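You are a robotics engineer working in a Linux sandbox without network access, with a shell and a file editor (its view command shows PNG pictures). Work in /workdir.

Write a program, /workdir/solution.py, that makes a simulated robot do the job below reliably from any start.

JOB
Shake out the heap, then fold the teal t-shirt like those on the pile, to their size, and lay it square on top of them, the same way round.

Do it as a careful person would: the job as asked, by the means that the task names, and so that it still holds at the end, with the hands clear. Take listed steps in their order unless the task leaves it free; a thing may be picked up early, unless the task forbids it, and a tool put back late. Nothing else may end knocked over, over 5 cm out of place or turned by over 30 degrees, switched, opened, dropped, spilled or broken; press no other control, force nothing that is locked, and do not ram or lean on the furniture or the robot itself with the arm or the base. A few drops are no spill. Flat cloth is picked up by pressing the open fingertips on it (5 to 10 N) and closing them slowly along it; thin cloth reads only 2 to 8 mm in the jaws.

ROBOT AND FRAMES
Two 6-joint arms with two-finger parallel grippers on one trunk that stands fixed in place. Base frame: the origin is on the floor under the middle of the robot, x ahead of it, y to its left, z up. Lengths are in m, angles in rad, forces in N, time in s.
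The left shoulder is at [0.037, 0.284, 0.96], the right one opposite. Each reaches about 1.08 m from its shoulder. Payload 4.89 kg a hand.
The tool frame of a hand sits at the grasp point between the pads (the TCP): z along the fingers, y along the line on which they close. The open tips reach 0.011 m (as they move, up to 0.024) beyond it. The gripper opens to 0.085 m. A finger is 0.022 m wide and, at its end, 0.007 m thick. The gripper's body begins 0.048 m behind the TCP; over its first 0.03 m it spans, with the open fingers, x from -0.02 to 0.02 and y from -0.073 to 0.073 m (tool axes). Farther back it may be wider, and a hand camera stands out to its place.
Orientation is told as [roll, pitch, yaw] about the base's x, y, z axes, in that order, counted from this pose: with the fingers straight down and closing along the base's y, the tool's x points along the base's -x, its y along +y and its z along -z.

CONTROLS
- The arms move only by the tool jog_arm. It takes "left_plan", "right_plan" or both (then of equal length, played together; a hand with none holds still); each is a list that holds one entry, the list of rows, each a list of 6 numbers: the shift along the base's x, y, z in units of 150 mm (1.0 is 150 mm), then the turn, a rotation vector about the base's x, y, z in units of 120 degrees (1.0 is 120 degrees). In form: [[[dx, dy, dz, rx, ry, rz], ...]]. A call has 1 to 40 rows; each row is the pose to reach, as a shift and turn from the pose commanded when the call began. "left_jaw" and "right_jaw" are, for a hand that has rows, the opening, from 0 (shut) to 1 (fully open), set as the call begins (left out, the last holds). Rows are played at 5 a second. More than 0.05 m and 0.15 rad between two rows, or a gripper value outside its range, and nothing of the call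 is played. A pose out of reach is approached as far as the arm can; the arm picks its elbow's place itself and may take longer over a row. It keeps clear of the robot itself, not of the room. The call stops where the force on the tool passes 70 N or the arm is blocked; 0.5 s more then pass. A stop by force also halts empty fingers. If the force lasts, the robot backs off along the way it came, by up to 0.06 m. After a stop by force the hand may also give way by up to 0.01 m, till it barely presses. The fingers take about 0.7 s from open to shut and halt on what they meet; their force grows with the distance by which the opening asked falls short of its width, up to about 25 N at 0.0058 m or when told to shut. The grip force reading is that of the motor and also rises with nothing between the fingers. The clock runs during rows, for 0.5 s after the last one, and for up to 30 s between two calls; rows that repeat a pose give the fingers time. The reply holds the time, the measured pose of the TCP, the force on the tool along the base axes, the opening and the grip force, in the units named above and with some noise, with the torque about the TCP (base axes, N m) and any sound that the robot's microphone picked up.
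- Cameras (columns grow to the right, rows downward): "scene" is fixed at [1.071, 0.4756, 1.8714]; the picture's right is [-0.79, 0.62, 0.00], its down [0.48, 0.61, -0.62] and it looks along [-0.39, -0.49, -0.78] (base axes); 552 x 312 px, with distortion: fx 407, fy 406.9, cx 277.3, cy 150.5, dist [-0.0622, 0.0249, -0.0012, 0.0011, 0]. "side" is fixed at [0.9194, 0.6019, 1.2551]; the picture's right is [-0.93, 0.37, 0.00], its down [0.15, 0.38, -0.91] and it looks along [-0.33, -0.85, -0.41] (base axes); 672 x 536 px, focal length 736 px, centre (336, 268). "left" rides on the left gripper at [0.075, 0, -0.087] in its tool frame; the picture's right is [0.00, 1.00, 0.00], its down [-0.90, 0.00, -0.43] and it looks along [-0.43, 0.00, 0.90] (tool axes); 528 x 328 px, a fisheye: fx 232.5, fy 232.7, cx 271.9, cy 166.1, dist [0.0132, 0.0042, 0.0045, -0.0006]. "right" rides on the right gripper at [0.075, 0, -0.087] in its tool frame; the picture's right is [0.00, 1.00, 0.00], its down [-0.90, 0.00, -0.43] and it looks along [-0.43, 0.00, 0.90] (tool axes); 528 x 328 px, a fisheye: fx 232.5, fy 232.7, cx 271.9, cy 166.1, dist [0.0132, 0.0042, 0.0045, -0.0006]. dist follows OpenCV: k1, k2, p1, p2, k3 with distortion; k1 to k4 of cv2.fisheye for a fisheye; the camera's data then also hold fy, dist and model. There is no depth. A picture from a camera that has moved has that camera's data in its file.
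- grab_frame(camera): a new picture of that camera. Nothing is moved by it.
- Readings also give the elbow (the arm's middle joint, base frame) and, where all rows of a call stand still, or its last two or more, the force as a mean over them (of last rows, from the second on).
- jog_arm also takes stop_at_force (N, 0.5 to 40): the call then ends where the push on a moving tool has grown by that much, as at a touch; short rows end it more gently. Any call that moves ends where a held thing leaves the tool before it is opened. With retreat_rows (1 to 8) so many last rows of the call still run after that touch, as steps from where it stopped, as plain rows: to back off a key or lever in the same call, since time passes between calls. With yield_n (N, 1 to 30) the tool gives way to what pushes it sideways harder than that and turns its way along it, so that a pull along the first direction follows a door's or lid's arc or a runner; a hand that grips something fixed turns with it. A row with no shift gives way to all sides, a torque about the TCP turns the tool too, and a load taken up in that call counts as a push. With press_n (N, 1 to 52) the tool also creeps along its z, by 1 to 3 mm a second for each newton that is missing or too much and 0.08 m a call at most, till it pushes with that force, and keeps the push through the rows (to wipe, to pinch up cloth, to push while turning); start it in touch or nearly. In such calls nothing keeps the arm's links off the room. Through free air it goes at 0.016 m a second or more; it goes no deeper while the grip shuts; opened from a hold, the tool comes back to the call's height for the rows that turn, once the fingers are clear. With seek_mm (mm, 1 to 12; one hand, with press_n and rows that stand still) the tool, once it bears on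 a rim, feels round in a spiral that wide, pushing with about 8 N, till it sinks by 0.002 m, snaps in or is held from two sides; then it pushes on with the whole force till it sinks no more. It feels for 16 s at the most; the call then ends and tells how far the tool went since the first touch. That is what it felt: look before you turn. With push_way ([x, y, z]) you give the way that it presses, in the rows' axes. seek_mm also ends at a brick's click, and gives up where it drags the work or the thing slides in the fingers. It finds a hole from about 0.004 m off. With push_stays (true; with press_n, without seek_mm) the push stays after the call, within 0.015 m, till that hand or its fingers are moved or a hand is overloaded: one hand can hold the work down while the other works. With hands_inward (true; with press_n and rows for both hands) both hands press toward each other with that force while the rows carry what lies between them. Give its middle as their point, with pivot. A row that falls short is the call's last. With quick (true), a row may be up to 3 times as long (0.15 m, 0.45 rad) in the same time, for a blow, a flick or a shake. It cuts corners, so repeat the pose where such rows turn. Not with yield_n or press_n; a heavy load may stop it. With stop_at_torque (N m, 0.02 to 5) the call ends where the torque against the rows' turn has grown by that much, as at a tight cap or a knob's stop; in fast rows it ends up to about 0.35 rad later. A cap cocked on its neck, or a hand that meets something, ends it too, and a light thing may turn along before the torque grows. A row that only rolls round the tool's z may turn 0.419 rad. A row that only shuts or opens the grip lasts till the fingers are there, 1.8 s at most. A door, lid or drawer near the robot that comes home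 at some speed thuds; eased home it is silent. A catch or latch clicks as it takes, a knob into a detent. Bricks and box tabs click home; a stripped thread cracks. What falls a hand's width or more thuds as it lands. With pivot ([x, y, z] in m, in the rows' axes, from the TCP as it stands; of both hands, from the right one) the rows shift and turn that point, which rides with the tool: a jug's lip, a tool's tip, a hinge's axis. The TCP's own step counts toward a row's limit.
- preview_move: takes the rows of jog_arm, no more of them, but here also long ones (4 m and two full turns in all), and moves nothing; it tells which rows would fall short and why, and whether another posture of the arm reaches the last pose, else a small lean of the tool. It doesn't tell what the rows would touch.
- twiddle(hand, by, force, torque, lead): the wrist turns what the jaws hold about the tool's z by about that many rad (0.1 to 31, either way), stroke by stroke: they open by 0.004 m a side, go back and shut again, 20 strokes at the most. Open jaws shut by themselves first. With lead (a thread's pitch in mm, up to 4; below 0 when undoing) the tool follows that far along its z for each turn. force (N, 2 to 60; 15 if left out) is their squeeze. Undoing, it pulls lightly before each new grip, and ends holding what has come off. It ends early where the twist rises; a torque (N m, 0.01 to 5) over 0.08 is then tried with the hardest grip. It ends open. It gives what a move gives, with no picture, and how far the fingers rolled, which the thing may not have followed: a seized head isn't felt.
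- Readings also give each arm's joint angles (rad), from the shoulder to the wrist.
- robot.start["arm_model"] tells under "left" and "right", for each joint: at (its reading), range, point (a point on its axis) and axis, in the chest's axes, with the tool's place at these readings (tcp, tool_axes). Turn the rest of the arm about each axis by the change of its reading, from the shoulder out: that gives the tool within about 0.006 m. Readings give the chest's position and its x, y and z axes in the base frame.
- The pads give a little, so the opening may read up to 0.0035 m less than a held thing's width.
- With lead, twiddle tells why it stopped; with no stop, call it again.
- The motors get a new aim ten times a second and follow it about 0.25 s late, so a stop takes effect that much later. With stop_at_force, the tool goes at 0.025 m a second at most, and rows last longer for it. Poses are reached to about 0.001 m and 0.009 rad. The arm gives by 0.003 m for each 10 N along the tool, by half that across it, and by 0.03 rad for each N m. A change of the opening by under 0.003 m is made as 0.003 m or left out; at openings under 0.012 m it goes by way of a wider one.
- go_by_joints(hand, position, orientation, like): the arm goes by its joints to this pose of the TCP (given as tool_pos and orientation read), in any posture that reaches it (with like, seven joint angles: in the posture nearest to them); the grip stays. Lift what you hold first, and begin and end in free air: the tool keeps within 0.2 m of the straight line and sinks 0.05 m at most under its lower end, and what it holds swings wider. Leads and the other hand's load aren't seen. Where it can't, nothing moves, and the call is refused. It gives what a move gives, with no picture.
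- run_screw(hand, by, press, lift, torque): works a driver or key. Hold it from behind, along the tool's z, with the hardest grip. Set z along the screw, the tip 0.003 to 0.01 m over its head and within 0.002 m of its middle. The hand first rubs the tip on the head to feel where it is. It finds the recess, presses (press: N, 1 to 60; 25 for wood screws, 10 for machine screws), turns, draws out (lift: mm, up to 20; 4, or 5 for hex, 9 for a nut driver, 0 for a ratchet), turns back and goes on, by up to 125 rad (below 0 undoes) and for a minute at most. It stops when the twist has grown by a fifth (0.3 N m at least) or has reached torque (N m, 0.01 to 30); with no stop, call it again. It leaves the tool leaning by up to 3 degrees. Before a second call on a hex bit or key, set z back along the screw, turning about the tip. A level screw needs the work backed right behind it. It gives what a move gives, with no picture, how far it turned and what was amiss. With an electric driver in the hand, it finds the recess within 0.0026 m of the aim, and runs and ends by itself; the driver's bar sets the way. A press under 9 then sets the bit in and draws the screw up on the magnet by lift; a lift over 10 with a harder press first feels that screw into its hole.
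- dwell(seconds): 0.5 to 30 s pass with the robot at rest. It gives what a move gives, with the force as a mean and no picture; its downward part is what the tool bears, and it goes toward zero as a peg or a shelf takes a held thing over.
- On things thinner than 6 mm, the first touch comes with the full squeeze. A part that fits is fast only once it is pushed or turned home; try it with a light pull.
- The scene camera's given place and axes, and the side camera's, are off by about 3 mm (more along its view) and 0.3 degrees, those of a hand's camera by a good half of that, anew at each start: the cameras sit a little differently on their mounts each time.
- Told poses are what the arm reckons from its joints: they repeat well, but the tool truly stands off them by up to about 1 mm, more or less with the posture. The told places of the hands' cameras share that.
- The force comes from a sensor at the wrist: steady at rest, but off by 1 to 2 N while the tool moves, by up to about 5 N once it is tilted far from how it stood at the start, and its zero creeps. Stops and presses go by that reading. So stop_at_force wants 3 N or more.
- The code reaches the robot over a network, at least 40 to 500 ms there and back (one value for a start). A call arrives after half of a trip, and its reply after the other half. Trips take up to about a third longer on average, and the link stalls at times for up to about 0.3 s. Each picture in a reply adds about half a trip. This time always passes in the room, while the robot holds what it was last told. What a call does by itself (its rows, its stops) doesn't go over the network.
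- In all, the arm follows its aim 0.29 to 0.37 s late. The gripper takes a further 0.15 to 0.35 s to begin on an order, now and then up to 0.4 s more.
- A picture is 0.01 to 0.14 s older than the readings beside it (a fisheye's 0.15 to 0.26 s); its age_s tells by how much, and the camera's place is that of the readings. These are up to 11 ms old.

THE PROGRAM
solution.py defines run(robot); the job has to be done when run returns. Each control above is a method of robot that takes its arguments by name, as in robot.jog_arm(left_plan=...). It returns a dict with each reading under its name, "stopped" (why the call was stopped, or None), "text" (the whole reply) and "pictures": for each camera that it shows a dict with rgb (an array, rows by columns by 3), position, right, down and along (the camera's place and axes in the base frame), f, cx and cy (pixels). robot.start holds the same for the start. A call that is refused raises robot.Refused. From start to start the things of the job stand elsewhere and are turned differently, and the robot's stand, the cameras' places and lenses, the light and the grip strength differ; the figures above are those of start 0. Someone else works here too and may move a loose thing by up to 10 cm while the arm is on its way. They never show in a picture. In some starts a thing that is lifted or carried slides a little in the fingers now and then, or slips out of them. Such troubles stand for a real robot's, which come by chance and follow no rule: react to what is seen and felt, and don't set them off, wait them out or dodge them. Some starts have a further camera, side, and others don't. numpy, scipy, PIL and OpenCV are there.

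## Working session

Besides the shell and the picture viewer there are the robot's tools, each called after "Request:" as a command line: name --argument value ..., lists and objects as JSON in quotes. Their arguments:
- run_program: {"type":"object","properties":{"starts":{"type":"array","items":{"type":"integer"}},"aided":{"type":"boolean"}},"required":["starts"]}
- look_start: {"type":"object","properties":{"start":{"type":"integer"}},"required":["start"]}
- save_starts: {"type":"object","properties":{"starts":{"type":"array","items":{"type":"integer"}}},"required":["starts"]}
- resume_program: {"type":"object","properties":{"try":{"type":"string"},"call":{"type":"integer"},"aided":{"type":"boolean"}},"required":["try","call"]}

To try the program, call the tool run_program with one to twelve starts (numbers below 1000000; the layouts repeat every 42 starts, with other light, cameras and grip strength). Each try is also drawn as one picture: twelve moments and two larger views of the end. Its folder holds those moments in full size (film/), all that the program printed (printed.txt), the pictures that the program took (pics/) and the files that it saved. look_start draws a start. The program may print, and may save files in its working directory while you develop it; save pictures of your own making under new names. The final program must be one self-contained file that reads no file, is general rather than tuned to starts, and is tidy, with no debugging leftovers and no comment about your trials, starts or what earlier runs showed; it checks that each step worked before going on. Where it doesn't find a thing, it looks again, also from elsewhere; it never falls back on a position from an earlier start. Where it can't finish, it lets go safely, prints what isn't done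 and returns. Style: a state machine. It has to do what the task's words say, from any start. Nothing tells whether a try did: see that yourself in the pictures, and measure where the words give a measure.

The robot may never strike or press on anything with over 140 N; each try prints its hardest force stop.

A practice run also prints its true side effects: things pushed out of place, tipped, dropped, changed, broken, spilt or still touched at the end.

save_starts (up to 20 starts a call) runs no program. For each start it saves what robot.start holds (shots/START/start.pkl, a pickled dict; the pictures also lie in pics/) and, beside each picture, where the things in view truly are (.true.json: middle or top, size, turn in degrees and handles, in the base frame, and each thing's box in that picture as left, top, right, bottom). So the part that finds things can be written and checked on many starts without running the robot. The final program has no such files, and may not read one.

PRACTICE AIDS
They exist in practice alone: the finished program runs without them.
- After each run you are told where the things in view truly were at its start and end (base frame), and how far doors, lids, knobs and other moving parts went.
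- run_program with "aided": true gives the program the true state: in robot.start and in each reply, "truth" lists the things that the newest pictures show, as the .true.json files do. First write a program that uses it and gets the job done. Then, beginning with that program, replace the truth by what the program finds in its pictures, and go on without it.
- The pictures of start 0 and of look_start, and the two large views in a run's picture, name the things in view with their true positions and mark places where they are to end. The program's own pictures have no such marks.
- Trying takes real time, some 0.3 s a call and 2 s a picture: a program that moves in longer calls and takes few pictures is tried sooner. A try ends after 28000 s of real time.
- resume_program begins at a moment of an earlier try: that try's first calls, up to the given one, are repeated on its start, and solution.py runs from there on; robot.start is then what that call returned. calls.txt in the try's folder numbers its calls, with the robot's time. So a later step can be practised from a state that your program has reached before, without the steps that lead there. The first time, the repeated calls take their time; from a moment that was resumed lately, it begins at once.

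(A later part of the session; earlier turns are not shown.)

```bash
cd /workdir; cat dev/job.py
```

```text
HOLDING = 0.0012
HEM_HOLDING = 0.0035
FOLD_HOLDING = 0.007
TIME_LIMIT = 2400
NARROW = 0.005
HEM_DEEP, HEM_OPEN, HEM_TIP, HEM_DROP, HEM_SWING, HEM_SETTLE, HEM_SPREAD = 0.013, 0.052, 0.12, 0.04, 0.27, 6, 0.006
DEEP, FOLD_OPEN, FOLD_TIP, FOLD_PRESS = 0.024, 0.068, 0.12, 9
PREROLL, FORTH, GATHER = 0.6, 0.02, 0.028
INSET = 0.038
REFOLDS = 1
TUG_FORCE = 4


class Setback(Exception):
    """A step went wrong; the shirt is put down and looked at again."""


class GiveUp(Exception):
    """The job cannot be finished."""


def lifted_by(height, tension=0.15):
    """Reach that a dragged cloth loses when its end is held at this height."""
    return math.sqrt(height ** 2 + 2 * height * tension) - tension * math.acosh(1 + height / tension)


class Job:
    def __init__(self, robot):
        self.rig = Rig(robot)
        self.table = 0.75
        self.edge = None
        self.obstacle = None
        self.collar_left = False
        self.pile, self.pile_top = None, None
        self.shirt = self.flank = self.crease = self.block = self.free_end = self.tugs = None
        self.held = set()
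        self.shaken = False
        self.hangs = 0
        self.setbacks = 0
        self.regrips = 0
        self.tidyings = 0
        self.smoothings = 0
        self.refolds = 0

    @property
    def middle(self):
        """The middle line of the place of work: clear of the pile, and with the hem within reach of both hands."""
        if self.obstacle is None:
            return 0.12
        room, least = (0.32, 0.125) if self.collar_left else (0.275, 0.0)
        return float(np.clip(self.obstacle[:, 1].max() + room, least, 0.2))

    # Moving and gripping

    def above(self, xy, height):
        return np.array([xy[0], xy[1], self.table + height])

    def check(self, arrived):
        if any(self.rig.width(h) < HOLDING for h in self.held):
            raise Setback("the shirt left the fingers")
        if not arrived:
            raise Setback("a hand stopped short")

    def move(self, goals, jaw=None, **options):
        self.check(self.rig.move(goals, jaw, **options))

    def risen(self, hand, height=0.1):
        tip = self.rig.tip[hand]
        return self.above(tip, max(height, tip[2] - self.table)), None

    def feel(self, hand, xy, height):
        """Height of the surface under a place, by touch."""
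        rig = self.rig
        R = rig.arm[hand].pinch_pose(self.above(xy, 0), [0, 1])[1]
        self.move({hand: [(self.above(xy, height), R)]}, {hand: 0})
        for _ in range(10):
            rig.stand([hand], 12, press_n=6)
            if rig.force(hand)[2] > 3.5:
                level = rig.tip[hand][2]
                self.move({hand: [(rig.tip[hand] + 0.08 * UP, None)]})
                return level + 0.0015
        raise GiveUp("no surface was felt under the hand")

    def pinch(self, places, opening, thickness=0.005, others=None, settle=3, force=6):
        """Presses open fingertips on the cloth at each (place, turn) and closes them."""
        rig = self.rig
        goals = {h: [self.risen(h, thickness + 0.09), (self.above(xy, thickness + 0.08), R), (self.above(xy, thickness), R)]
                 for h, (xy, R) in places.items()}
        goals.update({h: [self.risen(h), pose, pose] for h, pose in (others or {}).items()})
        self.move(goals, {h: opening for h in places})
        rig.stand(places, settle, press_n=force)
        rig.stand(places, 1, {h: 0 for h in places}, press_n=force)
        if any(rig.width(h) < HOLDING for h in places):
            self.let_go(places)
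            raise Setback("a pinch closed on nothing")
        self.held |= set(places)

    def gap_to_pile(self, xy):
        gaps = (self.pile.cells if self.obstacle is None else self.obstacle) - xy
        return gaps[np.argmin(np.linalg.norm(gaps, axis=1))]

    def corner_grip(self, hand, corner, out):
        """Place and turn for pinching a corner that points a given way; None if out of reach or too near the pile."""
        xy = corner - 0.006 * out
        gap = self.gap_to_pile(xy)
        if np.linalg.norm(gap) < 0.032:
            return None
        if np.linalg.norm(gap) < 0.058:
            out = across(gap)
        pose = self.rig.arm[hand].pinch_pose(self.above(xy, 0), out)
        return pose and (xy, pose[1])

    def let_go(self, hands, opening=0.045):
        self.held -= set(hands)
        self.rig.stand(hands, 1, {h: opening for h in hands})

    def shake(self, *strokes):
        rig = self.rig
        self.check(rig.play({h: [(rig.tip[h] + np.array(stroke) * k, rig.R[h]) for stroke in strokes for k in (1, 1, 0, 0)]
                             for h in self.held}, quick=True))
        self.shaken = True

    def parked(self, hand):
        return np.array([0.62, SIDE[hand] * 0.33 + self.middle / 2, self.table + 0.38]), upright()

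    def fold_over(self, feet, toward, flaps, end_height, swing):
        """Carries each held flap over its foot on the crease and lets it fall on the other side."""
        rig = self.rig
        goals = {}
        for h, foot in feet.items():
            flap = flaps[h]
            tilt = lean(-toward, swing) @ rig.R[h]
            goals[h] = [(self.above(foot - 0.55 * flap * toward, 0.66 * flap + 0.01), None),
                        (self.above(foot, 0.84 * flap + 0.008), None),
                        (self.above(foot + 0.55 * flap * toward, 0.6 * flap + 0.015), tilt),
                        (self.above(foot + (flap - 0.4 * end_height) * toward, end_height), tilt)]
        self.move(goals, step=0.033)
        self.let_go(list(feet))

    # Looking

    def viewpoint(self, x, y):
        return np.array([x, y, self.table + 0.46]), lean([1, 0], 0.15) @ upright()

    def views(self, places, height):
        self.move({h: [self.risen(h), self.viewpoint(*xy)] for h, xy in places.items()}, {h: 0.06 for h in places}, hold=1)
        return [View(self.rig.picture(h), height) for h in places]

    def look(self, height=0.005):
        """The shirt's outline, from the usual place or else from others."""
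        for x, y in ((0.70, self.middle), (0.78, -0.17), (0.78, 0.3), (0.6, 0.05)):
            views = self.views({h: (x, y + SIDE[h] * 0.145) for h in HANDS}, self.table + height)
            self.edge = self.edge or table_edge(views)
            self.shirt = Outline(views)
            if self.shirt.found() and self.edge:
                pile = largest(others(views[1], self.edge) & (GRID[..., 1] < 0.05))
                if area(pile) > 0.003:
                    self.obstacle = GRID[pile]
                return self.shirt
        raise GiveUp("the teal shirt is nowhere to be seen on the table")

    def look_at_folds(self, height, ahead):
        shirt = self.look(height)
        return Block(shirt, long_axis(shirt, ahead))

    def find_pile(self):
        height = (self.pile_top or self.table + 0.04) - 0.005
        places = [self.pile.centre] if self.pile else []
        for place in places + [(0.86, -0.3), (1.0, -0.3), (0.86, 0.0), (0.86, 0.3)]:
            for _ in range(3):
                hand = "right" if place[1] < 0.1 else "left"
                pile = Pile(self.views({hand: (place[0] - 0.1, max(place[1], -0.33))}, height)[0], self.edge)
                if not pile.found:
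                    break
                if pile.whole and np.linalg.norm(pile.centre - place) < 0.05:
                    self.pile = pile
                    return
                place = pile.centre
        raise GiveUp("the pile is nowhere to be seen")

    # States

    def survey(self):
        """Finds the heap and the pile, and feels how high the table and the pile are."""
        heap = self.look(0.01)
        self.table = self.feel("left", (self.edge + 0.1, heap.cells[:, 1].max() + 0.15), 0.05)
        self.find_pile()
        self.pile_top = self.feel("right", self.pile.centre, 0.08)
        self.edge = None
        log("survey", self.table, self.pile_top, self.pile.centre, math.degrees(heading(self.pile.collar)), self.pile.length, self.pile.width, self.middle)
        return self.inspect

    def inspect(self):
        """Decides from the shirt's outline what it needs next."""
        shirt = self.look()
        flanks = [flank for flank in shirt.flanks() if flank.misfit < 3]
        log("inspect", self.middle, shirt.area, area(shirt.print) * 1e4, np.array([[f.misfit, f.side] for f in flanks]).ravel())
        self.flank = flanks[0] if flanks else None
        if not self.shaken:
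            return self.string_out
        flanks = sorted((f for f in flanks if f.misfit < 1.85 and f.side > 0.208), key=lambda f: f.armpit[0])
        if flanks and area(shirt.print) < 1e-4:
            self.crease = self.first_crease(*flanks[:2]) if len(flanks) > 1 else self.second_crease(flanks[0])
            if self.crease and self.side_grips(flanks[0]):
                self.flank = flanks[0]
                return self.fold_side
        for flank in flanks:
            if shirt.area > 0.078 and self.hangs < 5 and self.side_grips(flank):
                self.flank = flank
                self.hangs += 1 if flank.side > 0.232 and len(flanks) > 1 else 1.5
                return self.hang_by_side
        return self.string_out

    def strip_width(self):
        """The width to fold to; the packet spreads a little when it is carried and smoothed."""
        return self.pile.width - NARROW

    def first_crease(self, near, far):
        """Where to fold the near side of a shirt that lies flat; None if it is not flat enough."""
        collar = near.collar()
        if collar is None or near.sense == far.sense:
            return None
        axis = collar - (near.hem + far.hem) / 2
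        out = unit(across(axis) * np.sign(axis[1]))
        log("flat?", np.array([np.linalg.norm(axis), out[0], (near.hem - far.hem) @ out, (near.armpit - collar) @ out, (collar - far.armpit) @ out,
                               (near.tip - collar) @ out, (collar - far.tip) @ out]))
        flat = (min(near.side, far.side) > 0.228 and np.linalg.norm(axis) > 0.4 and out[0] < -0.9 and (near.hem - far.hem) @ out > 0.272
                and min((near.armpit - collar) @ out, (collar - far.armpit) @ out) > 0.143)
        return (out, collar @ out + self.strip_width() / 2, None) if flat else None

    def second_crease(self, flank):
        """Where to fold the open side of a shirt whose other side is folded in well; None if it is not."""
        collar = flank.collar()
        if collar is None:
            return None
        inward, first, length = straight_edge(self.shirt, np.array([np.sign(collar[0] - flank.armpit[0]), 0.0]))
        neck, armpit, hem = (first - p @ inward for p in (collar, flank.armpit, flank.hem))
        size, width = np.ptp(self.shirt.cells @ across(inward)), self.strip_width()
        log("half folded? len neck armpit hem size", np.array([length, neck, armpit, hem, size]))
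        good = (length > 0.33 and 0.41 < size < 0.47 and flank.side > 0.228 and abs(neck - width / 2) < 0.018
                and armpit - neck > 0.143 and hem - width > 0.025)
        return (-inward, np.clip(2 * neck, width - 0.001, width + 0.005) - first, collar) if good else None

    def lay_line(self):
        """Shakes the shirt in the left hand and draws it out along the table; its outline, still held."""
        rig = self.rig
        start = np.array([self.edge + 0.19, max(0.0, self.middle - 0.09)])
        end = start + [0.02, 0.52]
        watch = self.viewpoint(self.edge + 0.1, start[1] - 0.03)
        for _ in range(3):
            self.move({"left": [self.risen("left", 0.15), (self.above(start, 0.6), upright())], "right": [self.parked("right")] * 2})
            self.shake([0, 0, -0.11], [0, 0, -0.11])
            self.move({"left": [(self.above(start, 0.47), None), (self.above(start + [0.01, 0.19], 0.29), upright()),
                                (self.above(start + [0.02, 0.38], 0.13), None), (self.above(end, 0.05), None)],
                       "right": [(None, None), (None, None), (None, None), watch]}, {"right": 0.06}, step=0.04, hold=1)
            line = Outline([View(rig.picture("right"), self.table + 0.005)])
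            if line.found() and area(line.mask & (GRID[..., 0] < self.edge)) < 0.002:
                return line
        raise Setback("the shirt does not come to lie behind the hand")

    def string_out(self):
        """Shakes the shirt by one tip after another, till it trails a far corner."""
        rig, shirt = self.rig, self.shirt
        self.hangs, self.collar_left = 0, False
        allowed = (shirt.points[:, 0] > self.edge + 0.002) & (np.linalg.norm(shirt.points - rig.arm["left"].base[:2], axis=1) < 0.99)
        allowed &= [np.linalg.norm(self.gap_to_pile(point)) > 0.045 for point in shirt.points]
        if not allowed.any() or shirt.centre[1] < self.middle - 0.27:
            return self.fetch
        if self.shaken and self.flank:
            sleeve = allowed & (np.linalg.norm(shirt.points - self.flank.tip, axis=1) < 0.03)
            allowed = sleeve if sleeve.any() else allowed
        tip, out = shirt.tip(shirt.centre, allowed)
        if not self.shaken:
            tip = tip - 0.012 * out * (1 + self.setbacks)
        for enough in (0.398, 0.38, 0.35, 0.3):
            grip = self.corner_grip("left", tip, out)
            if not grip:
                raise Setback("the shirt's tip is out of reach")
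            self.pinch({"left": grip}, 0.04, 0.005 if self.shaken else 0.02, {"right": self.parked("right")}, 3 if self.shaken else 6)
            line = self.lay_line()
            hand = rig.tip["left"][:2]
            tip, out = line.tip(hand, (line.points[:, 1] < hand[1] - 0.08) & (line.points[:, 0] > self.edge + 0.01))
            log("line", tip, out, np.linalg.norm(tip - hand))
            self.free_end = self.corner_grip("right", tip, out)
            if self.free_end and np.linalg.norm(tip - hand) > enough:
                return self.spread
            self.let_go(["left"])
        raise Setback("the shirt stays bunched")

    def fetch(self):
        """Brings the shirt from the right of the table to the place of work."""
        shirt = self.shirt
        tip, out = shirt.tip(self.rig.arm["left"].base[:2] + [0.7, -2.0], shirt.points[:, 0] > self.edge + 0.015)
        xy = (shirt.centre + tip) / 2
        on_pile = np.linalg.norm(self.pile.cells - xy, axis=1).min() < 0.03
        pose = self.rig.arm["right"].pinch_pose(self.above(xy, 0), [0, 1])
        if not pose:
            raise GiveUp("the shirt lies out of reach")
        self.pinch({"right": (xy, pose[1])}, 0.05, 0.03 + on_pile * (self.pile_top - self.table), {"left": self.parked("left")}, 8, 4)
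        return self.put_down

    def hang(self, aims):
        """Lifts the shirt by both hands in front of the table, draws it out toward the aims and shakes it."""
        rig = self.rig
        line, span = rig.tip["left"] - rig.tip["right"], aims["left"] - aims["right"]
        spin = (heading(span) - heading(line) + math.pi) % math.tau - math.pi
< truncated lines 307-314 >
...    self.move({h: [(rig.tip[h] - SIDE[h] * 0.006 * unit(span), None)] for h in HANDS})
        self.shake([-0.12, 0, 0], [-0.12, 0, 0])
        log("hung", np.linalg.norm(line), np.linalg.norm(rig.tip["left"] - rig.tip["right"]))

    def spread(self):
        """Holds the shirt by two opposite corners and drags it onto the table, which bares a sleeve."""
        rig = self.rig
        self.pinch({"right": self.free_end}, 0.04)
        reach = min(0.53, np.linalg.norm(rig.tip["left"] - rig.tip["right"]) + 0.06)
        self.hang({h: self.above([self.edge - 0.1, self.middle + 0.04 + SIDE[h] * reach / 2], 0.36) for h in HANDS})
        y = {h: rig.tip[h][1] for h in HANDS}
        self.move({h: [(self.above([self.edge - 0.08, y[h]], 0.1), None), (self.above([self.edge + 0.33, y[h]], 0.05), None),
                       (self.above([self.edge + 0.36, y[h]], 0.025), None)] for h in HANDS})
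        self.let_go(HANDS)
        return self.inspect

    def side_grips(self, flank):
        """Grips on a flank's sleeve and hem corner: the sleeve's hand, the grips, the sleeve grip's place in the pattern."""
        sleeve_hand, hem_hand = HANDS if flank.tip[1] > flank.hem[1] else HANDS[::-1]
        hem_grip = flank.hem[0] > self.edge - 0.005 and self.corner_grip(hem_hand, flank.hem, flank.hem_way)
        for steps in range(30 if hem_grip else 0):
            corner, out = flank.shoulder(steps)
            sleeve_grip = corner[0] > self.edge - 0.002 and self.corner_grip(sleeve_hand, corner, out)
            if sleeve_grip:
                return sleeve_hand, {sleeve_hand: sleeve_grip, hem_hand: hem_grip}, SLEEVE_TIP + steps * STEP * unit(NECK_POINT - SLEEVE_TIP)
        return None

    def hang_by_side(self):
        """Shakes the shirt by one side and drags it flat onto the table, that side first."""
        rig = self.rig
        sleeve_hand, grips, spot = self.side_grips(self.flank)
        hem_hand = HANDS[sleeve_hand == "left"]
        self.collar_left = sleeve_hand == "left"
        off = {sleeve_hand: spot[0] - 0.026, hem_hand: HEM_CORNER[0] - 0.013}
        y = {sleeve_hand: self.middle + SIDE[sleeve_hand] * (0.212 - spot[1]), hem_hand: self.middle - SIDE[sleeve_hand] * 0.21}
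        self.pinch(grips, 0.04)
        self.hang({h: self.above([self.edge - 0.1, y[h]], 0.2 + off[h]) for h in HANDS})
        y = {h: rig.tip[h][1] for h in HANDS}
        centre = min(self.edge + 0.25, *(rig.arm[h].farthest(y[h], self.table + 0.05) - off[h] for h in HANDS))
        ends = {h: rig.arm[h].skimming(self.above([centre + off[h], y[h]], 0.015), rig.R[h]) for h in HANDS}
        for h in HANDS:
            ends[h][0] -= lifted_by(ends[h][2] - self.table)
        self.move({h: [(self.above([self.edge - 0.24 + off[h], y[h]], 0.09), None), (ends[h] + [-0.07, 0, 0.015], None), (ends[h], None)] for h in HANDS})
        log("flat lay", centre, sleeve_hand, spot, ends["left"], ends["right"])
        self.let_go(HANDS)
        return self.inspect

    def fold_side(self):
        """Folds one side in; the near side is first drawn to the table's edge, to bring the far one within reach."""
        rig = self.rig
        out, crease, collar = self.crease
        sleeve_hand, grips, _ = self.side_grips(self.flank)
        flaps = {h: max(0.038, xy @ out - crease - (0.014 if h == sleeve_hand else 0.008)) for h, (xy, _) in grips.items()}
        feet = {h: xy - flaps[h] * out for h, (xy, _) in grips.items()}
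        log("fold_side", out, sleeve_hand, flaps["left"], flaps["right"])
        self.pinch(grips, 0.04)
        if out[0] < 0:
            along = self.shirt.cells @ across(-out)
            feet = {h: np.array([self.edge + 0.03, self.middle + feet[h] @ across(-out) - (along.min() + along.max()) / 2]) for h in HANDS}
            out = np.array([-1.0, 0])
            self.move({h: [(rig.tip[h] + [-0.01, 0, 0.018], None), (self.above(feet[h] + flaps[h] * out, 0.02), None)] for h in HANDS}, step=0.035)
        self.fold_over(feet, -out, flaps, 0.032, 0.5)
        if collar is None:
            return self.inspect
        self.block = strip = self.look_at_folds(0.008, np.array([0, SIDE[sleeve_hand]]))
        log("strip", strip.length, strip.width, strip.bulge, strip.fill, np.ptp(strip.sides, axis=1))
        if not -0.022 < strip.width - self.pile.width < 0.016 or strip.bulge > 0.02 or strip.length < 0.4:
            raise Setback("the side folds are uneven")
        self.regrips = 0
        return self.fold_in_half

    def regrip(self, least, height):
        """Lets go and looks again if the fingers hold too few layers; tells whether it did."""
        if self.regrips >= 2 or all(self.rig.width(h) >= least for h in self.held):
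            return False
        self.regrips += 1
        self.let_go(HANDS, 0.06)
        self.block = self.look_at_folds(height, self.block.ahead)
        log("regrip", self.block.length, self.block.width, self.block.bulge)
        return True

    def fold_in_half(self):
        """Lays the hem up to the collar."""
        strip = self.block
        near, far = sorted((1, -1), key=lambda s: s * strip.aside[0])
        crease = strip.front - self.pile.length - 0.008
        grips, feet, flaps = {}, {}, {}
        for hand, s in (("left", far), ("right", near)):
            side = strip.left if s > 0 else strip.right
            along = strip.back_at(side - 0.03 * s) + HEM_DEEP + 0.004 * self.regrips
            off = strip.sides_at(along + 0.008)[s > 0] - s * 0.022
            grips[hand] = (strip.at(along, off), lean([1, 0], 0.5 * (hand == "right")) @ lean(strip.ahead, HEM_TIP) @ upright())
            feet[hand], flaps[hand] = strip.at(crease, side - s * (0.022 - HEM_SPREAD)), crease - along - 0.01
        self.pinch(grips, HEM_OPEN + 0.008 * self.regrips, 0.008, settle=HEM_SETTLE, force=8)
        log("hem grip", self.rig.width("left") * 1000, self.rig.width("right") * 1000)
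        if self.regrip(HEM_HOLDING, 0.008):
            return self.fold_in_half
        self.fold_over(feet, strip.ahead, flaps, HEM_DROP, HEM_SWING)
        self.move({h: [(self.rig.tip[h] + [0, 0, 0.04], None), (self.rig.tip[h] + [0, SIDE[h] * 0.09, 0.11], None)] for h in HANDS})
        self.block = packet = self.look_at_folds(0.015, strip.ahead)
        log("packet", packet.length, packet.width, packet.bulge, packet.fill, np.ptp(packet.sides, axis=1))
        if abs(packet.length - self.pile.length) > 0.025 or abs(packet.width - self.pile.width) > 0.02 or packet.bulge > 0.018:
            raise Setback("the last fold is uneven")
        self.regrips = 0
        return self.place

    def laying_turn(self, hanging, pitch, tip):
        """The right hand's turn over the pile: pitched toward the collar, rolled clear of the wall."""
        collar = self.pile.collar
        for roll in np.arange(0, 0.9, 0.03):
            R = lean(collar, pitch) @ lean(-across(collar), roll) @ hanging
            if self.rig.arm["right"].joints(tip, R[:, 2])[1][:, 1].min() > WALL_SIDE:
                break
        return R, roll

    def place(self):
        """Lifts the packet by its fold and draws it onto the pile, front up."""
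        rig, packet = self.rig, self.block
        self.move({"left": [self.parked("left")]})
        self.find_pile()
        top, front = self.pile_top - self.table, -packet.ahead
        off = np.mean(packet.sides[:3])
        xy = packet.at(packet.back_at(off) + DEEP + 0.003 * self.regrips, off)
        for final in (0.9, 0.8, 0.65):
            roll = self.laying_turn(upright(), final, self.above(self.pile.centre - 0.14 * self.pile.collar, top))[1]
            if roll < 0.2:
                break
        square = lean(-across(front), PREROLL * roll) @ upright(heading(packet.aside * np.sign(packet.aside[0])))
        self.pinch({"right": (xy, lean(packet.ahead, FOLD_TIP) @ square)}, FOLD_OPEN + 0.006 * self.regrips, 0.012, settle=8, force=FOLD_PRESS)
        log("fold grip", rig.width("right") * 1000, roll, rig.tip["right"])
        if self.regrip(FOLD_HOLDING, 0.015):
            return self.place
        lying = packet.length - GATHER - 0.008 * self.regrips

        def pose(back, height, pitch):
            collar = self.pile.collar
            aim = self.pile.centre + (packet.length / 2 + FORTH - back) * collar + 0.02 * roll * across(collar)
            tip = self.above(aim, top + height)
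            return tip, self.laying_turn(turn(UP, heading(collar) - heading(front)) @ square, pitch, tip)[0]

        beyond = 0.03
        while pose(-beyond, lying, 0)[0][0] > rig.arm["right"].farthest(pose(-beyond, 0, 0)[0][1], self.pile_top + lying) and beyond > -0.06:
            beyond -= 0.01
        path = [(self.above(xy + share * lying * packet.ahead, height), None)
                for share, height in ((0.15, 0.4 * lying), (0.5, 0.8 * lying), (0.75, lying + 0.05))]
        self.move({"right": path + [pose(-beyond, lying + 0.06, 0.3)]}, step=0.035)
        self.watch_pile()
        log(SIDECAM and rig.picture("side", "over") and "")
        self.move({"right": [pose(-beyond, lying + 0.005, 0.3), pose(0.3 * lying, 0.77 * lying, 0.6 * final),
                             pose(0.65 * lying, 0.45 * lying, 0.8 * final), pose(lying, 0.025, final)]}, step=0.025, hold=1)
        log(SIDECAM and rig.picture("side", "laid") and "")
        self.let_go(["right"], 0.03)
        self.move({"right": [pose(lying + 0.04, 0.035, final), pose(lying + 0.05, 0.13, final)], "left": [self.parked("left")] * 2})
        self.tidyings = self.smoothings = 0
        return self.verify

    def watch_pile(self):
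        """Looks with the free hand whether the pile still lies where it was seen."""
        known = self.pile
        pile = Pile(self.views({"left": (0.62, known.centre[1] + 0.36)}, self.pile_top - 0.005)[0], self.edge)
        log("watch", pile.found and (pile.centre - known.centre, pile.length, pile.width, heading(pile.collar) - heading(known.collar)))
        if pile.found and abs(pile.length - known.length) < 0.025 and abs(pile.width - known.width) < 0.025:
            collar = pile.collar * np.sign(pile.collar @ known.collar)
            if np.linalg.norm(pile.centre - known.centre) > 0.02 or collar @ known.collar < math.cos(0.12):
                known.centre, known.collar, known.cells = pile.centre, collar, pile.cells

    def verify(self):
        """Measures the shirt against the pile and decides whether it is done, needs tidying or folding anew."""
        pile = self.pile
        view = self.views({"right": (pile.centre[0] - 0.08, max(pile.centre[1], -0.33))}, self.pile_top + 0.012)[0]
        self.shirt = Outline([view])
        log(SIDECAM and self.rig.picture("side", "end") and "")
        if not self.shirt.found() or np.linalg.norm(self.shirt.centre - pile.centre) > 0.1:
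            raise Setback("the shirt is not on the pile")
        laid = Laid(view, self.shirt, pile)
        faults = laid.faults()
        self.tugs = self.next_tugs(laid)
        if self.tugs:
            return self.tidy
        log("faults", faults)
        if faults and self.refolds < REFOLDS:
            return self.take_off
        if faults:
            raise GiveUp("the shirt lies folded on the pile, but " + " and ".join(faults))
        return None

    def next_tugs(self, laid):
        """First the fold is drawn flat, then the corner that is most out of place, then the creases."""
        if self.tidyings >= 7 or math.isinf(laid.crease):
            return []
        if self.tidyings == 0:
            return [laid.corner_tug(-1, side, self.block.width, 0.014) for side in (1, -1)]
        tug = max((laid.corner_tug(end, side, self.block.width) for end in (1, -1) for side in (1, -1)), key=lambda tug: tug[1] @ tug[1])
        length = np.linalg.norm(tug[1])
        if laid.crease > 0.085 and self.smoothings < 2 and length < 0.015:
            self.smoothings += 1
            return laid.crease_tugs()
        return [tug] if length > 0.01 else []

    def tidy(self):
        """Presses shut fingertips on the shirt and draws them outward."""
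        rig = self.rig
        self.tidyings += 1
        for place, shift in self.tugs:
            tip = self.above(place, self.pile_top - self.table + 0.016)
            pose = rig.arm["right"].pinch_pose(tip, across(self.pile.collar))
            log("tug", np.array([self.pile.collar, across(self.pile.collar)]) @ (place - self.pile.centre), np.array([self.pile.collar, across(self.pile.collar)]) @ shift, bool(pose))
            if pose:
                self.move({"right": [self.risen("right", 0.12), (tip + 0.06 * UP, pose[1])]}, {"right": 0}, hold=2)
                self.move({"right": [(tip, pose[1])]}, step=0.025)
                rig.stand(["right"], 3, press_n=TUG_FORCE, push_way=[0, 0, -1])
                rig.move({"right": [(rig.tip["right"] + np.r_[shift, 0], None)]}, step=0.008, press_n=TUG_FORCE, push_way=[0, 0, -1])
                self.move({"right": [(rig.tip["right"] + 0.06 * UP, None)]})
        return self.verify

    def take_off(self):
        """Picks a badly laid shirt off the pile by its upper layers, to fold it anew."""
        pose = self.rig.arm["right"].pinch_pose(self.above(self.shirt.centre, 0.05), self.pile.collar)
        if not pose:
            raise GiveUp("the shirt lies untidily on the pile, out of reach")
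        self.refolds += 1
        self.pinch({"right": (self.shirt.centre, pose[1])}, 0.04, self.pile_top - self.table + 0.016, force=4)
        return self.put_down

    def put_down(self):
        """Lays down whatever is still held, on the place of work, and opens the hands."""
        rig = self.rig
        self.held = {h for h in self.held if rig.width(h) >= HOLDING}
        if len(self.held) == 1:
            hand, = self.held
            other = HANDS[hand == "left"]
            start = np.array([self.edge + 0.2, self.middle - SIDE[hand] * 0.06])
            self.move({hand: [self.risen(hand, 0.5), (self.above(start, 0.5), upright()), (self.above(start + [0, SIDE[hand] * 0.17], 0.06), None)],
                       other: [self.risen(other), self.parked(other), (None, None)]}, {other: 0.045})
        elif self.held:
            shift = self.edge + 0.3 - max(rig.tip[h][0] for h in HANDS)
            self.move({h: [self.risen(h), (self.above(rig.tip[h][:2] + [shift, 0], 0.05), None)] for h in HANDS})
        self.let_go(HANDS)
        return self.inspect

    def run(self):
        state = self.survey
        while state:
            try:
                if self.rig.last["t"] > TIME_LIMIT:
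                    raise GiveUp("time ran out")
                log("STATE", setattr(self.rig, "tag", state.__name__) or state.__name__, self.rig.last["t"])
                state = state()
            except (Setback, self.rig.robot.Refused) as setback:
                log("SETBACK", setback)
                self.rig.sync(HANDS)
                self.setbacks += 1
                if self.setbacks > 12:
                    raise GiveUp(setback)
                state = self.put_down
```

```bash
cd /workdir; cat dev/rig.py; sed -n 300,318p dev/job.py
```

```text
import math
import numpy as np
import cv2
from scipy.spatial.transform import Rotation as Rot

HANDS = ("left", "right")
SIDE = {"left": 1.0, "right": -1.0}
UP = np.array([0.0, 0.0, 1.0])
DOWN = np.diag([-1.0, 1.0, -1.0])
TIP = 0.024
SPARE = 0.012
WALL_SIDE = -0.505
# Fingertips, knuckles and camera of a half-open hand, from between the fingertips in tool axes.
HAND_CORNERS = np.array([[x, y * side, z] for side in (1, -1) for x, y, z in
                         ((0.011, 0.03, 0), (0.02, 0.07, -0.072), (-0.02, 0.07, -0.072), (0.095, 0.02, -0.105))])


def unit(v):
    v = np.asarray(v, float)
    return v / (np.linalg.norm(v) + 1e-12)


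def heading(v):
    return math.atan2(v[1], v[0])


def way(angle):
    return np.array([math.cos(angle), math.sin(angle)])


def across(v):
    return np.array([-v[1], v[0]])


def turn(axis, angle):
    return Rot.from_rotvec(unit(axis) * angle).as_matrix()


def lean(toward, angle):
    """Rotation that swings fingers pointing down toward a level direction."""
    return turn([toward[1], -toward[0], 0.0], angle)


def upright(yaw=0.0):
    return turn(UP, yaw) @ DOWN


class Arm:
    def __init__(self, hand, start):
        model = start["arm_model"][hand]
        self.side = SIDE[hand]
        self.base = np.array(start["chest position"]) + model["point"][0]

    def joints(self, tip, z):
        """Wrist and elbow points for fingertip places and finger directions (arrays of 3-vectors)."""
        wrist = tip - (0.242 + TIP) * z
        d = wrist - self.base
        head = np.arctan2(d[..., 1], d[..., 0]) + self.side * np.arcsin(np.minimum(1, 0.134 / np.hypot(d[..., 0], d[..., 1])))
        zero = np.zeros_like(head)
        ahead = np.stack([np.cos(head), np.sin(head), zero], -1)
        normal = np.stack([-np.sin(head), np.cos(head), zero], -1)
        link = np.cross(z, normal)
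        inner = wrist - 0.1 * link / np.linalg.norm(link, axis=-1, keepdims=True)
        outer = inner + self.side * 0.134 * normal
        v = outer - self.base
        span = np.linalg.norm(v, axis=-1)
        rise = np.arctan2(v[..., 2], (v * ahead).sum(-1)) + np.arccos(np.clip((0.425 ** 2 + span ** 2 - 0.392 ** 2) / (0.85 * span), -1, 1))
        elbow = self.base + 0.425 * (np.cos(rise)[..., None] * ahead + np.sin(rise)[..., None] * UP)
        return 0.817 - span, np.stack([elbow, outer, inner, wrist, tip - 0.06 * z], -2)

    def spare(self, tip, R):
        return float(self.joints(np.asarray(tip, float), R[:, 2])[0])

    def within_reach(self, tips, turns):
        """Leans each pose by as little as keeps the wrist off the right-hand wall and brings it within reach."""
        rolls = np.linspace(0, -0.8, 41)
        zs = np.array([Rot.from_euler("x", a).apply(turns.as_matrix()[:, :, 2]) for a in rolls])
        room = self.joints(tips, zs)[1][..., 1].min(-1)
        turns = Rot.from_rotvec(np.outer(rolls[np.argmax(np.minimum(room, WALL_SIDE), axis=0)], [1, 0, 0])) * turns
        out = tips - self.base
        axis = np.stack([out[:, 1], -out[:, 0], 0 * out[:, 0]], -1)
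        axis /= np.linalg.norm(axis, axis=1, keepdims=True)
        z = turns.as_matrix()[:, :, 2]
        angles = np.linspace(0, 1.1, 45)[:, None, None]
        zs = z * np.cos(angles) + np.cross(axis, z) * np.sin(angles) + axis * (axis * z).sum(1, keepdims=True) * (1 - np.cos(angles))
        spare = np.where(zs[..., 2] < -0.35, self.joints(tips, zs)[0], -1.0)
        spare[0] = self.joints(tips, z)[0]
        best = np.argmax(np.minimum(spare, SPARE), axis=0)
        return Rot.from_rotvec(axis * angles[best, 0]) * turns

    def farthest(self, y, z):
        """How far ahead the fingertips can go at this side offset and height."""
        tips = np.array([[x, y, z] for x in np.arange(0.6, 1.2, 0.005)])
        out = (tips - self.base) * [1, 1, 0]
        spare = self.joints(tips, math.sin(1.05) * out / np.linalg.norm(out, axis=1, keepdims=True) - math.cos(1.05) * UP)[0]
        return tips[spare > 0.006, 0].max(initial=0.6)

    def skimming(self, tip, R):
        """A fingertip place raised so that no part of the hand, leaning to reach it, is lower."""
        R = self.within_reach(tip[None], Rot.from_matrix(R[None])).as_matrix()[0]
        return tip - min(0, (HAND_CORNERS @ R[2]).min()) * UP

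    def pinch_pose(self, tip, closing, least=0.0):
        """Turn of a hand whose fingertips stand level at a point and close as nearly as can be along a line."""
        out = unit((tip - self.base)[:2])
        best = None
        for twist in np.radians([0, 15, -15, 30, -30, 45, -45, 60, -60, 75, -75, 90]):
            toward = way(heading(closing) + twist + math.pi / 2)
            toward = toward if toward @ out > 0 else -toward
            for angle in np.arange(least, 0.75, 0.07):
                R = lean(toward, angle) @ upright(heading(toward))
                if self.spare(tip, R) > SPARE + 0.003:
                    cost = abs(twist) + 0.8 * angle
                    if best is None or cost < best[0]:
                        best = (cost, R)
                    break
            if best and best[0] <= abs(twist) + 0.8 * least:
                break
        return best


class Rig:
    def __init__(self, robot):
        self.robot = robot
        self.last = robot.start
        self.arm = {h: Arm(h, robot.start) for h in HANDS}
        self.tip, self.R = {}, {}
        self.sync(HANDS)

    def measured(self, hand):
        R = Rot.from_euler("xyz", self.last[hand + "_orientation"]).as_matrix() @ DOWN
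        return np.array(self.last[hand + "_tool_pos"]) + TIP * R[:, 2], R

    def sync(self, hands):
        for h in hands:
            self.tip[h], self.R[h] = self.measured(h)

    def width(self, hand):
        return self.last[hand + "_grip_width"]

    def force(self, hand):
        return np.array(self.last[hand + "_contact_force"])

    def play(self, rows, jaw=None, **options):
        """Plays rows of (fingertip, turn) for each hand; False if the robot stopped short."""
        count = len(next(iter(rows.values())))
        for first in range(0, count, 40):
            args = dict(options)
            for h, path in rows.items():
                part = path[first:first + 40]
                tcp = self.tip[h] - TIP * self.R[h][:, 2]
                args[h + "_plan"] = [[np.r_[(p - TIP * R[:, 2] - tcp) / 0.15,
                                            Rot.from_matrix(R @ self.R[h].T).as_rotvec() / math.radians(120)].tolist()
                                      for p, R in part]]
                if jaw and h in jaw:
                    args[h + "_jaw"] = float(np.clip(jaw[h] / 0.085, 0, 1))
                self.tip[h], self.R[h] = part[-1]
            self.last = self.robot.jog_arm(**args)
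            astray = [h for h in rows if np.linalg.norm(self.measured(h)[0] - self.tip[h]) > 0.012]
            self.trace(rows, args, astray)
            self.sync(rows if self.last["stopped"] or "press_n" in options else astray)
            if self.last["stopped"] or (astray and "press_n" not in options):
                return False
        return True

    def trace(self, rows, args, astray):
        pass

    def route(self, goals, step, spin):
        """Rows through waypoints (fingertip, turn); None keeps the last value."""
        poses = {}
        for h, points in goals.items():
            tips, turns = [self.tip[h]], [self.R[h]]
            for p, R in points:
                tips.append(tips[-1] if p is None else np.asarray(p, float))
                turns.append(turns[-1] if R is None else R)
            tips, turns = np.array(tips), Rot.from_matrix(np.array(turns))
            share = np.linspace(0, 1, 13)[1:]
            leg = np.repeat(np.arange(len(points)), len(share))
            share = np.tile(share, len(points))[:, None]
            dense = tips[leg] + (tips[leg + 1] - tips[leg]) * share
            swing = (turns[1:] * turns[:-1].inv()).as_rotvec()
            turned = self.arm[h].within_reach(dense, Rot.from_rotvec(swing[leg] * share) * turns[leg])
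            poses[h] = (np.vstack([tips[:1], dense]), Rot.concatenate([turns[:1], turned]))
        effort = 1e-6
        for tips, turns in poses.values():
            tcp = tips - TIP * turns.as_matrix()[:, :, 2]
            effort = np.maximum(effort, np.maximum(np.linalg.norm(np.diff(tcp, axis=0), axis=1) / step,
                                                   (turns[1:] * turns[:-1].inv()).magnitude() / spin))
        clock = np.r_[0, np.cumsum(effort)]
        marks = clock[::12] if len(clock) <= 61 else clock[[0, -1]]
        ticks = np.concatenate([np.linspace(a, b, math.ceil(b - a - 1e-3) + 1)[1:] for a, b in zip(marks, marks[1:])])
        at = np.interp(ticks if len(ticks) else clock[-1:], clock, np.arange(len(clock)))
        i = np.minimum(at.astype(int), len(clock) - 2)
        share = (at - i)[:, None]
        rows = {}
        for h, (tips, turns) in poses.items():
            swing = (turns[i + 1] * turns[i].inv()).as_rotvec()
            rows[h] = list(zip(tips[i] + (tips[i + 1] - tips[i]) * share, (Rot.from_rotvec(swing * share) * turns[i]).as_matrix()))
        return rows

    def move(self, goals, jaw=None, step=0.047, hold=0, **options):
        rows = self.route(goals, step, 0.14)
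        return self.play({h: r + r[-1:] * hold for h, r in rows.items()}, jaw, **options)

    def stand(self, hands, rows, jaw=None, **options):
        return self.play({h: [(self.tip[h], self.R[h])] * rows for h in hands}, jaw, **options)

    def picture(self, camera):
        return self.robot.grab_frame(camera=camera)["pictures"][camera]
        return self.put_down

    def hang(self, aims):
        """Lifts the shirt by both hands in front of the table, draws it out toward the aims and shakes it."""
        rig = self.rig
        line, span = rig.tip["left"] - rig.tip["right"], aims["left"] - aims["right"]
        spin = (heading(span) - heading(line) + math.pi) % math.tau - math.pi
        centre, share = (aims["left"] + aims["right"]) / 2, min(1, (np.linalg.norm(line) - 0.005) / np.linalg.norm(span))
        self.move({h: [(rig.tip[h] + [-0.02, 0, 0.12], None),
                       (centre + SIDE[h] * share * span / 2, upright(np.clip(heading(-rig.R[h][:2, 0]) + spin, -2.2, 2.2)))] for h in HANDS})
        if share < 0.98:
            taut = not rig.move({h: [(aims[h], None)] for h in HANDS}, step=0.004, stop_at_force=3)
            self.check(True)
            if taut:
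                self.move({h: [(rig.tip[h] - SIDE[h] * 0.006 * unit(span), None)] for h in HANDS})
        self.shake([-0.12, 0, 0], [-0.12, 0, 0])
        log("hung", np.linalg.norm(line), np.linalg.norm(rig.tip["left"] - rig.tip["right"]))

    def spread(self):
```

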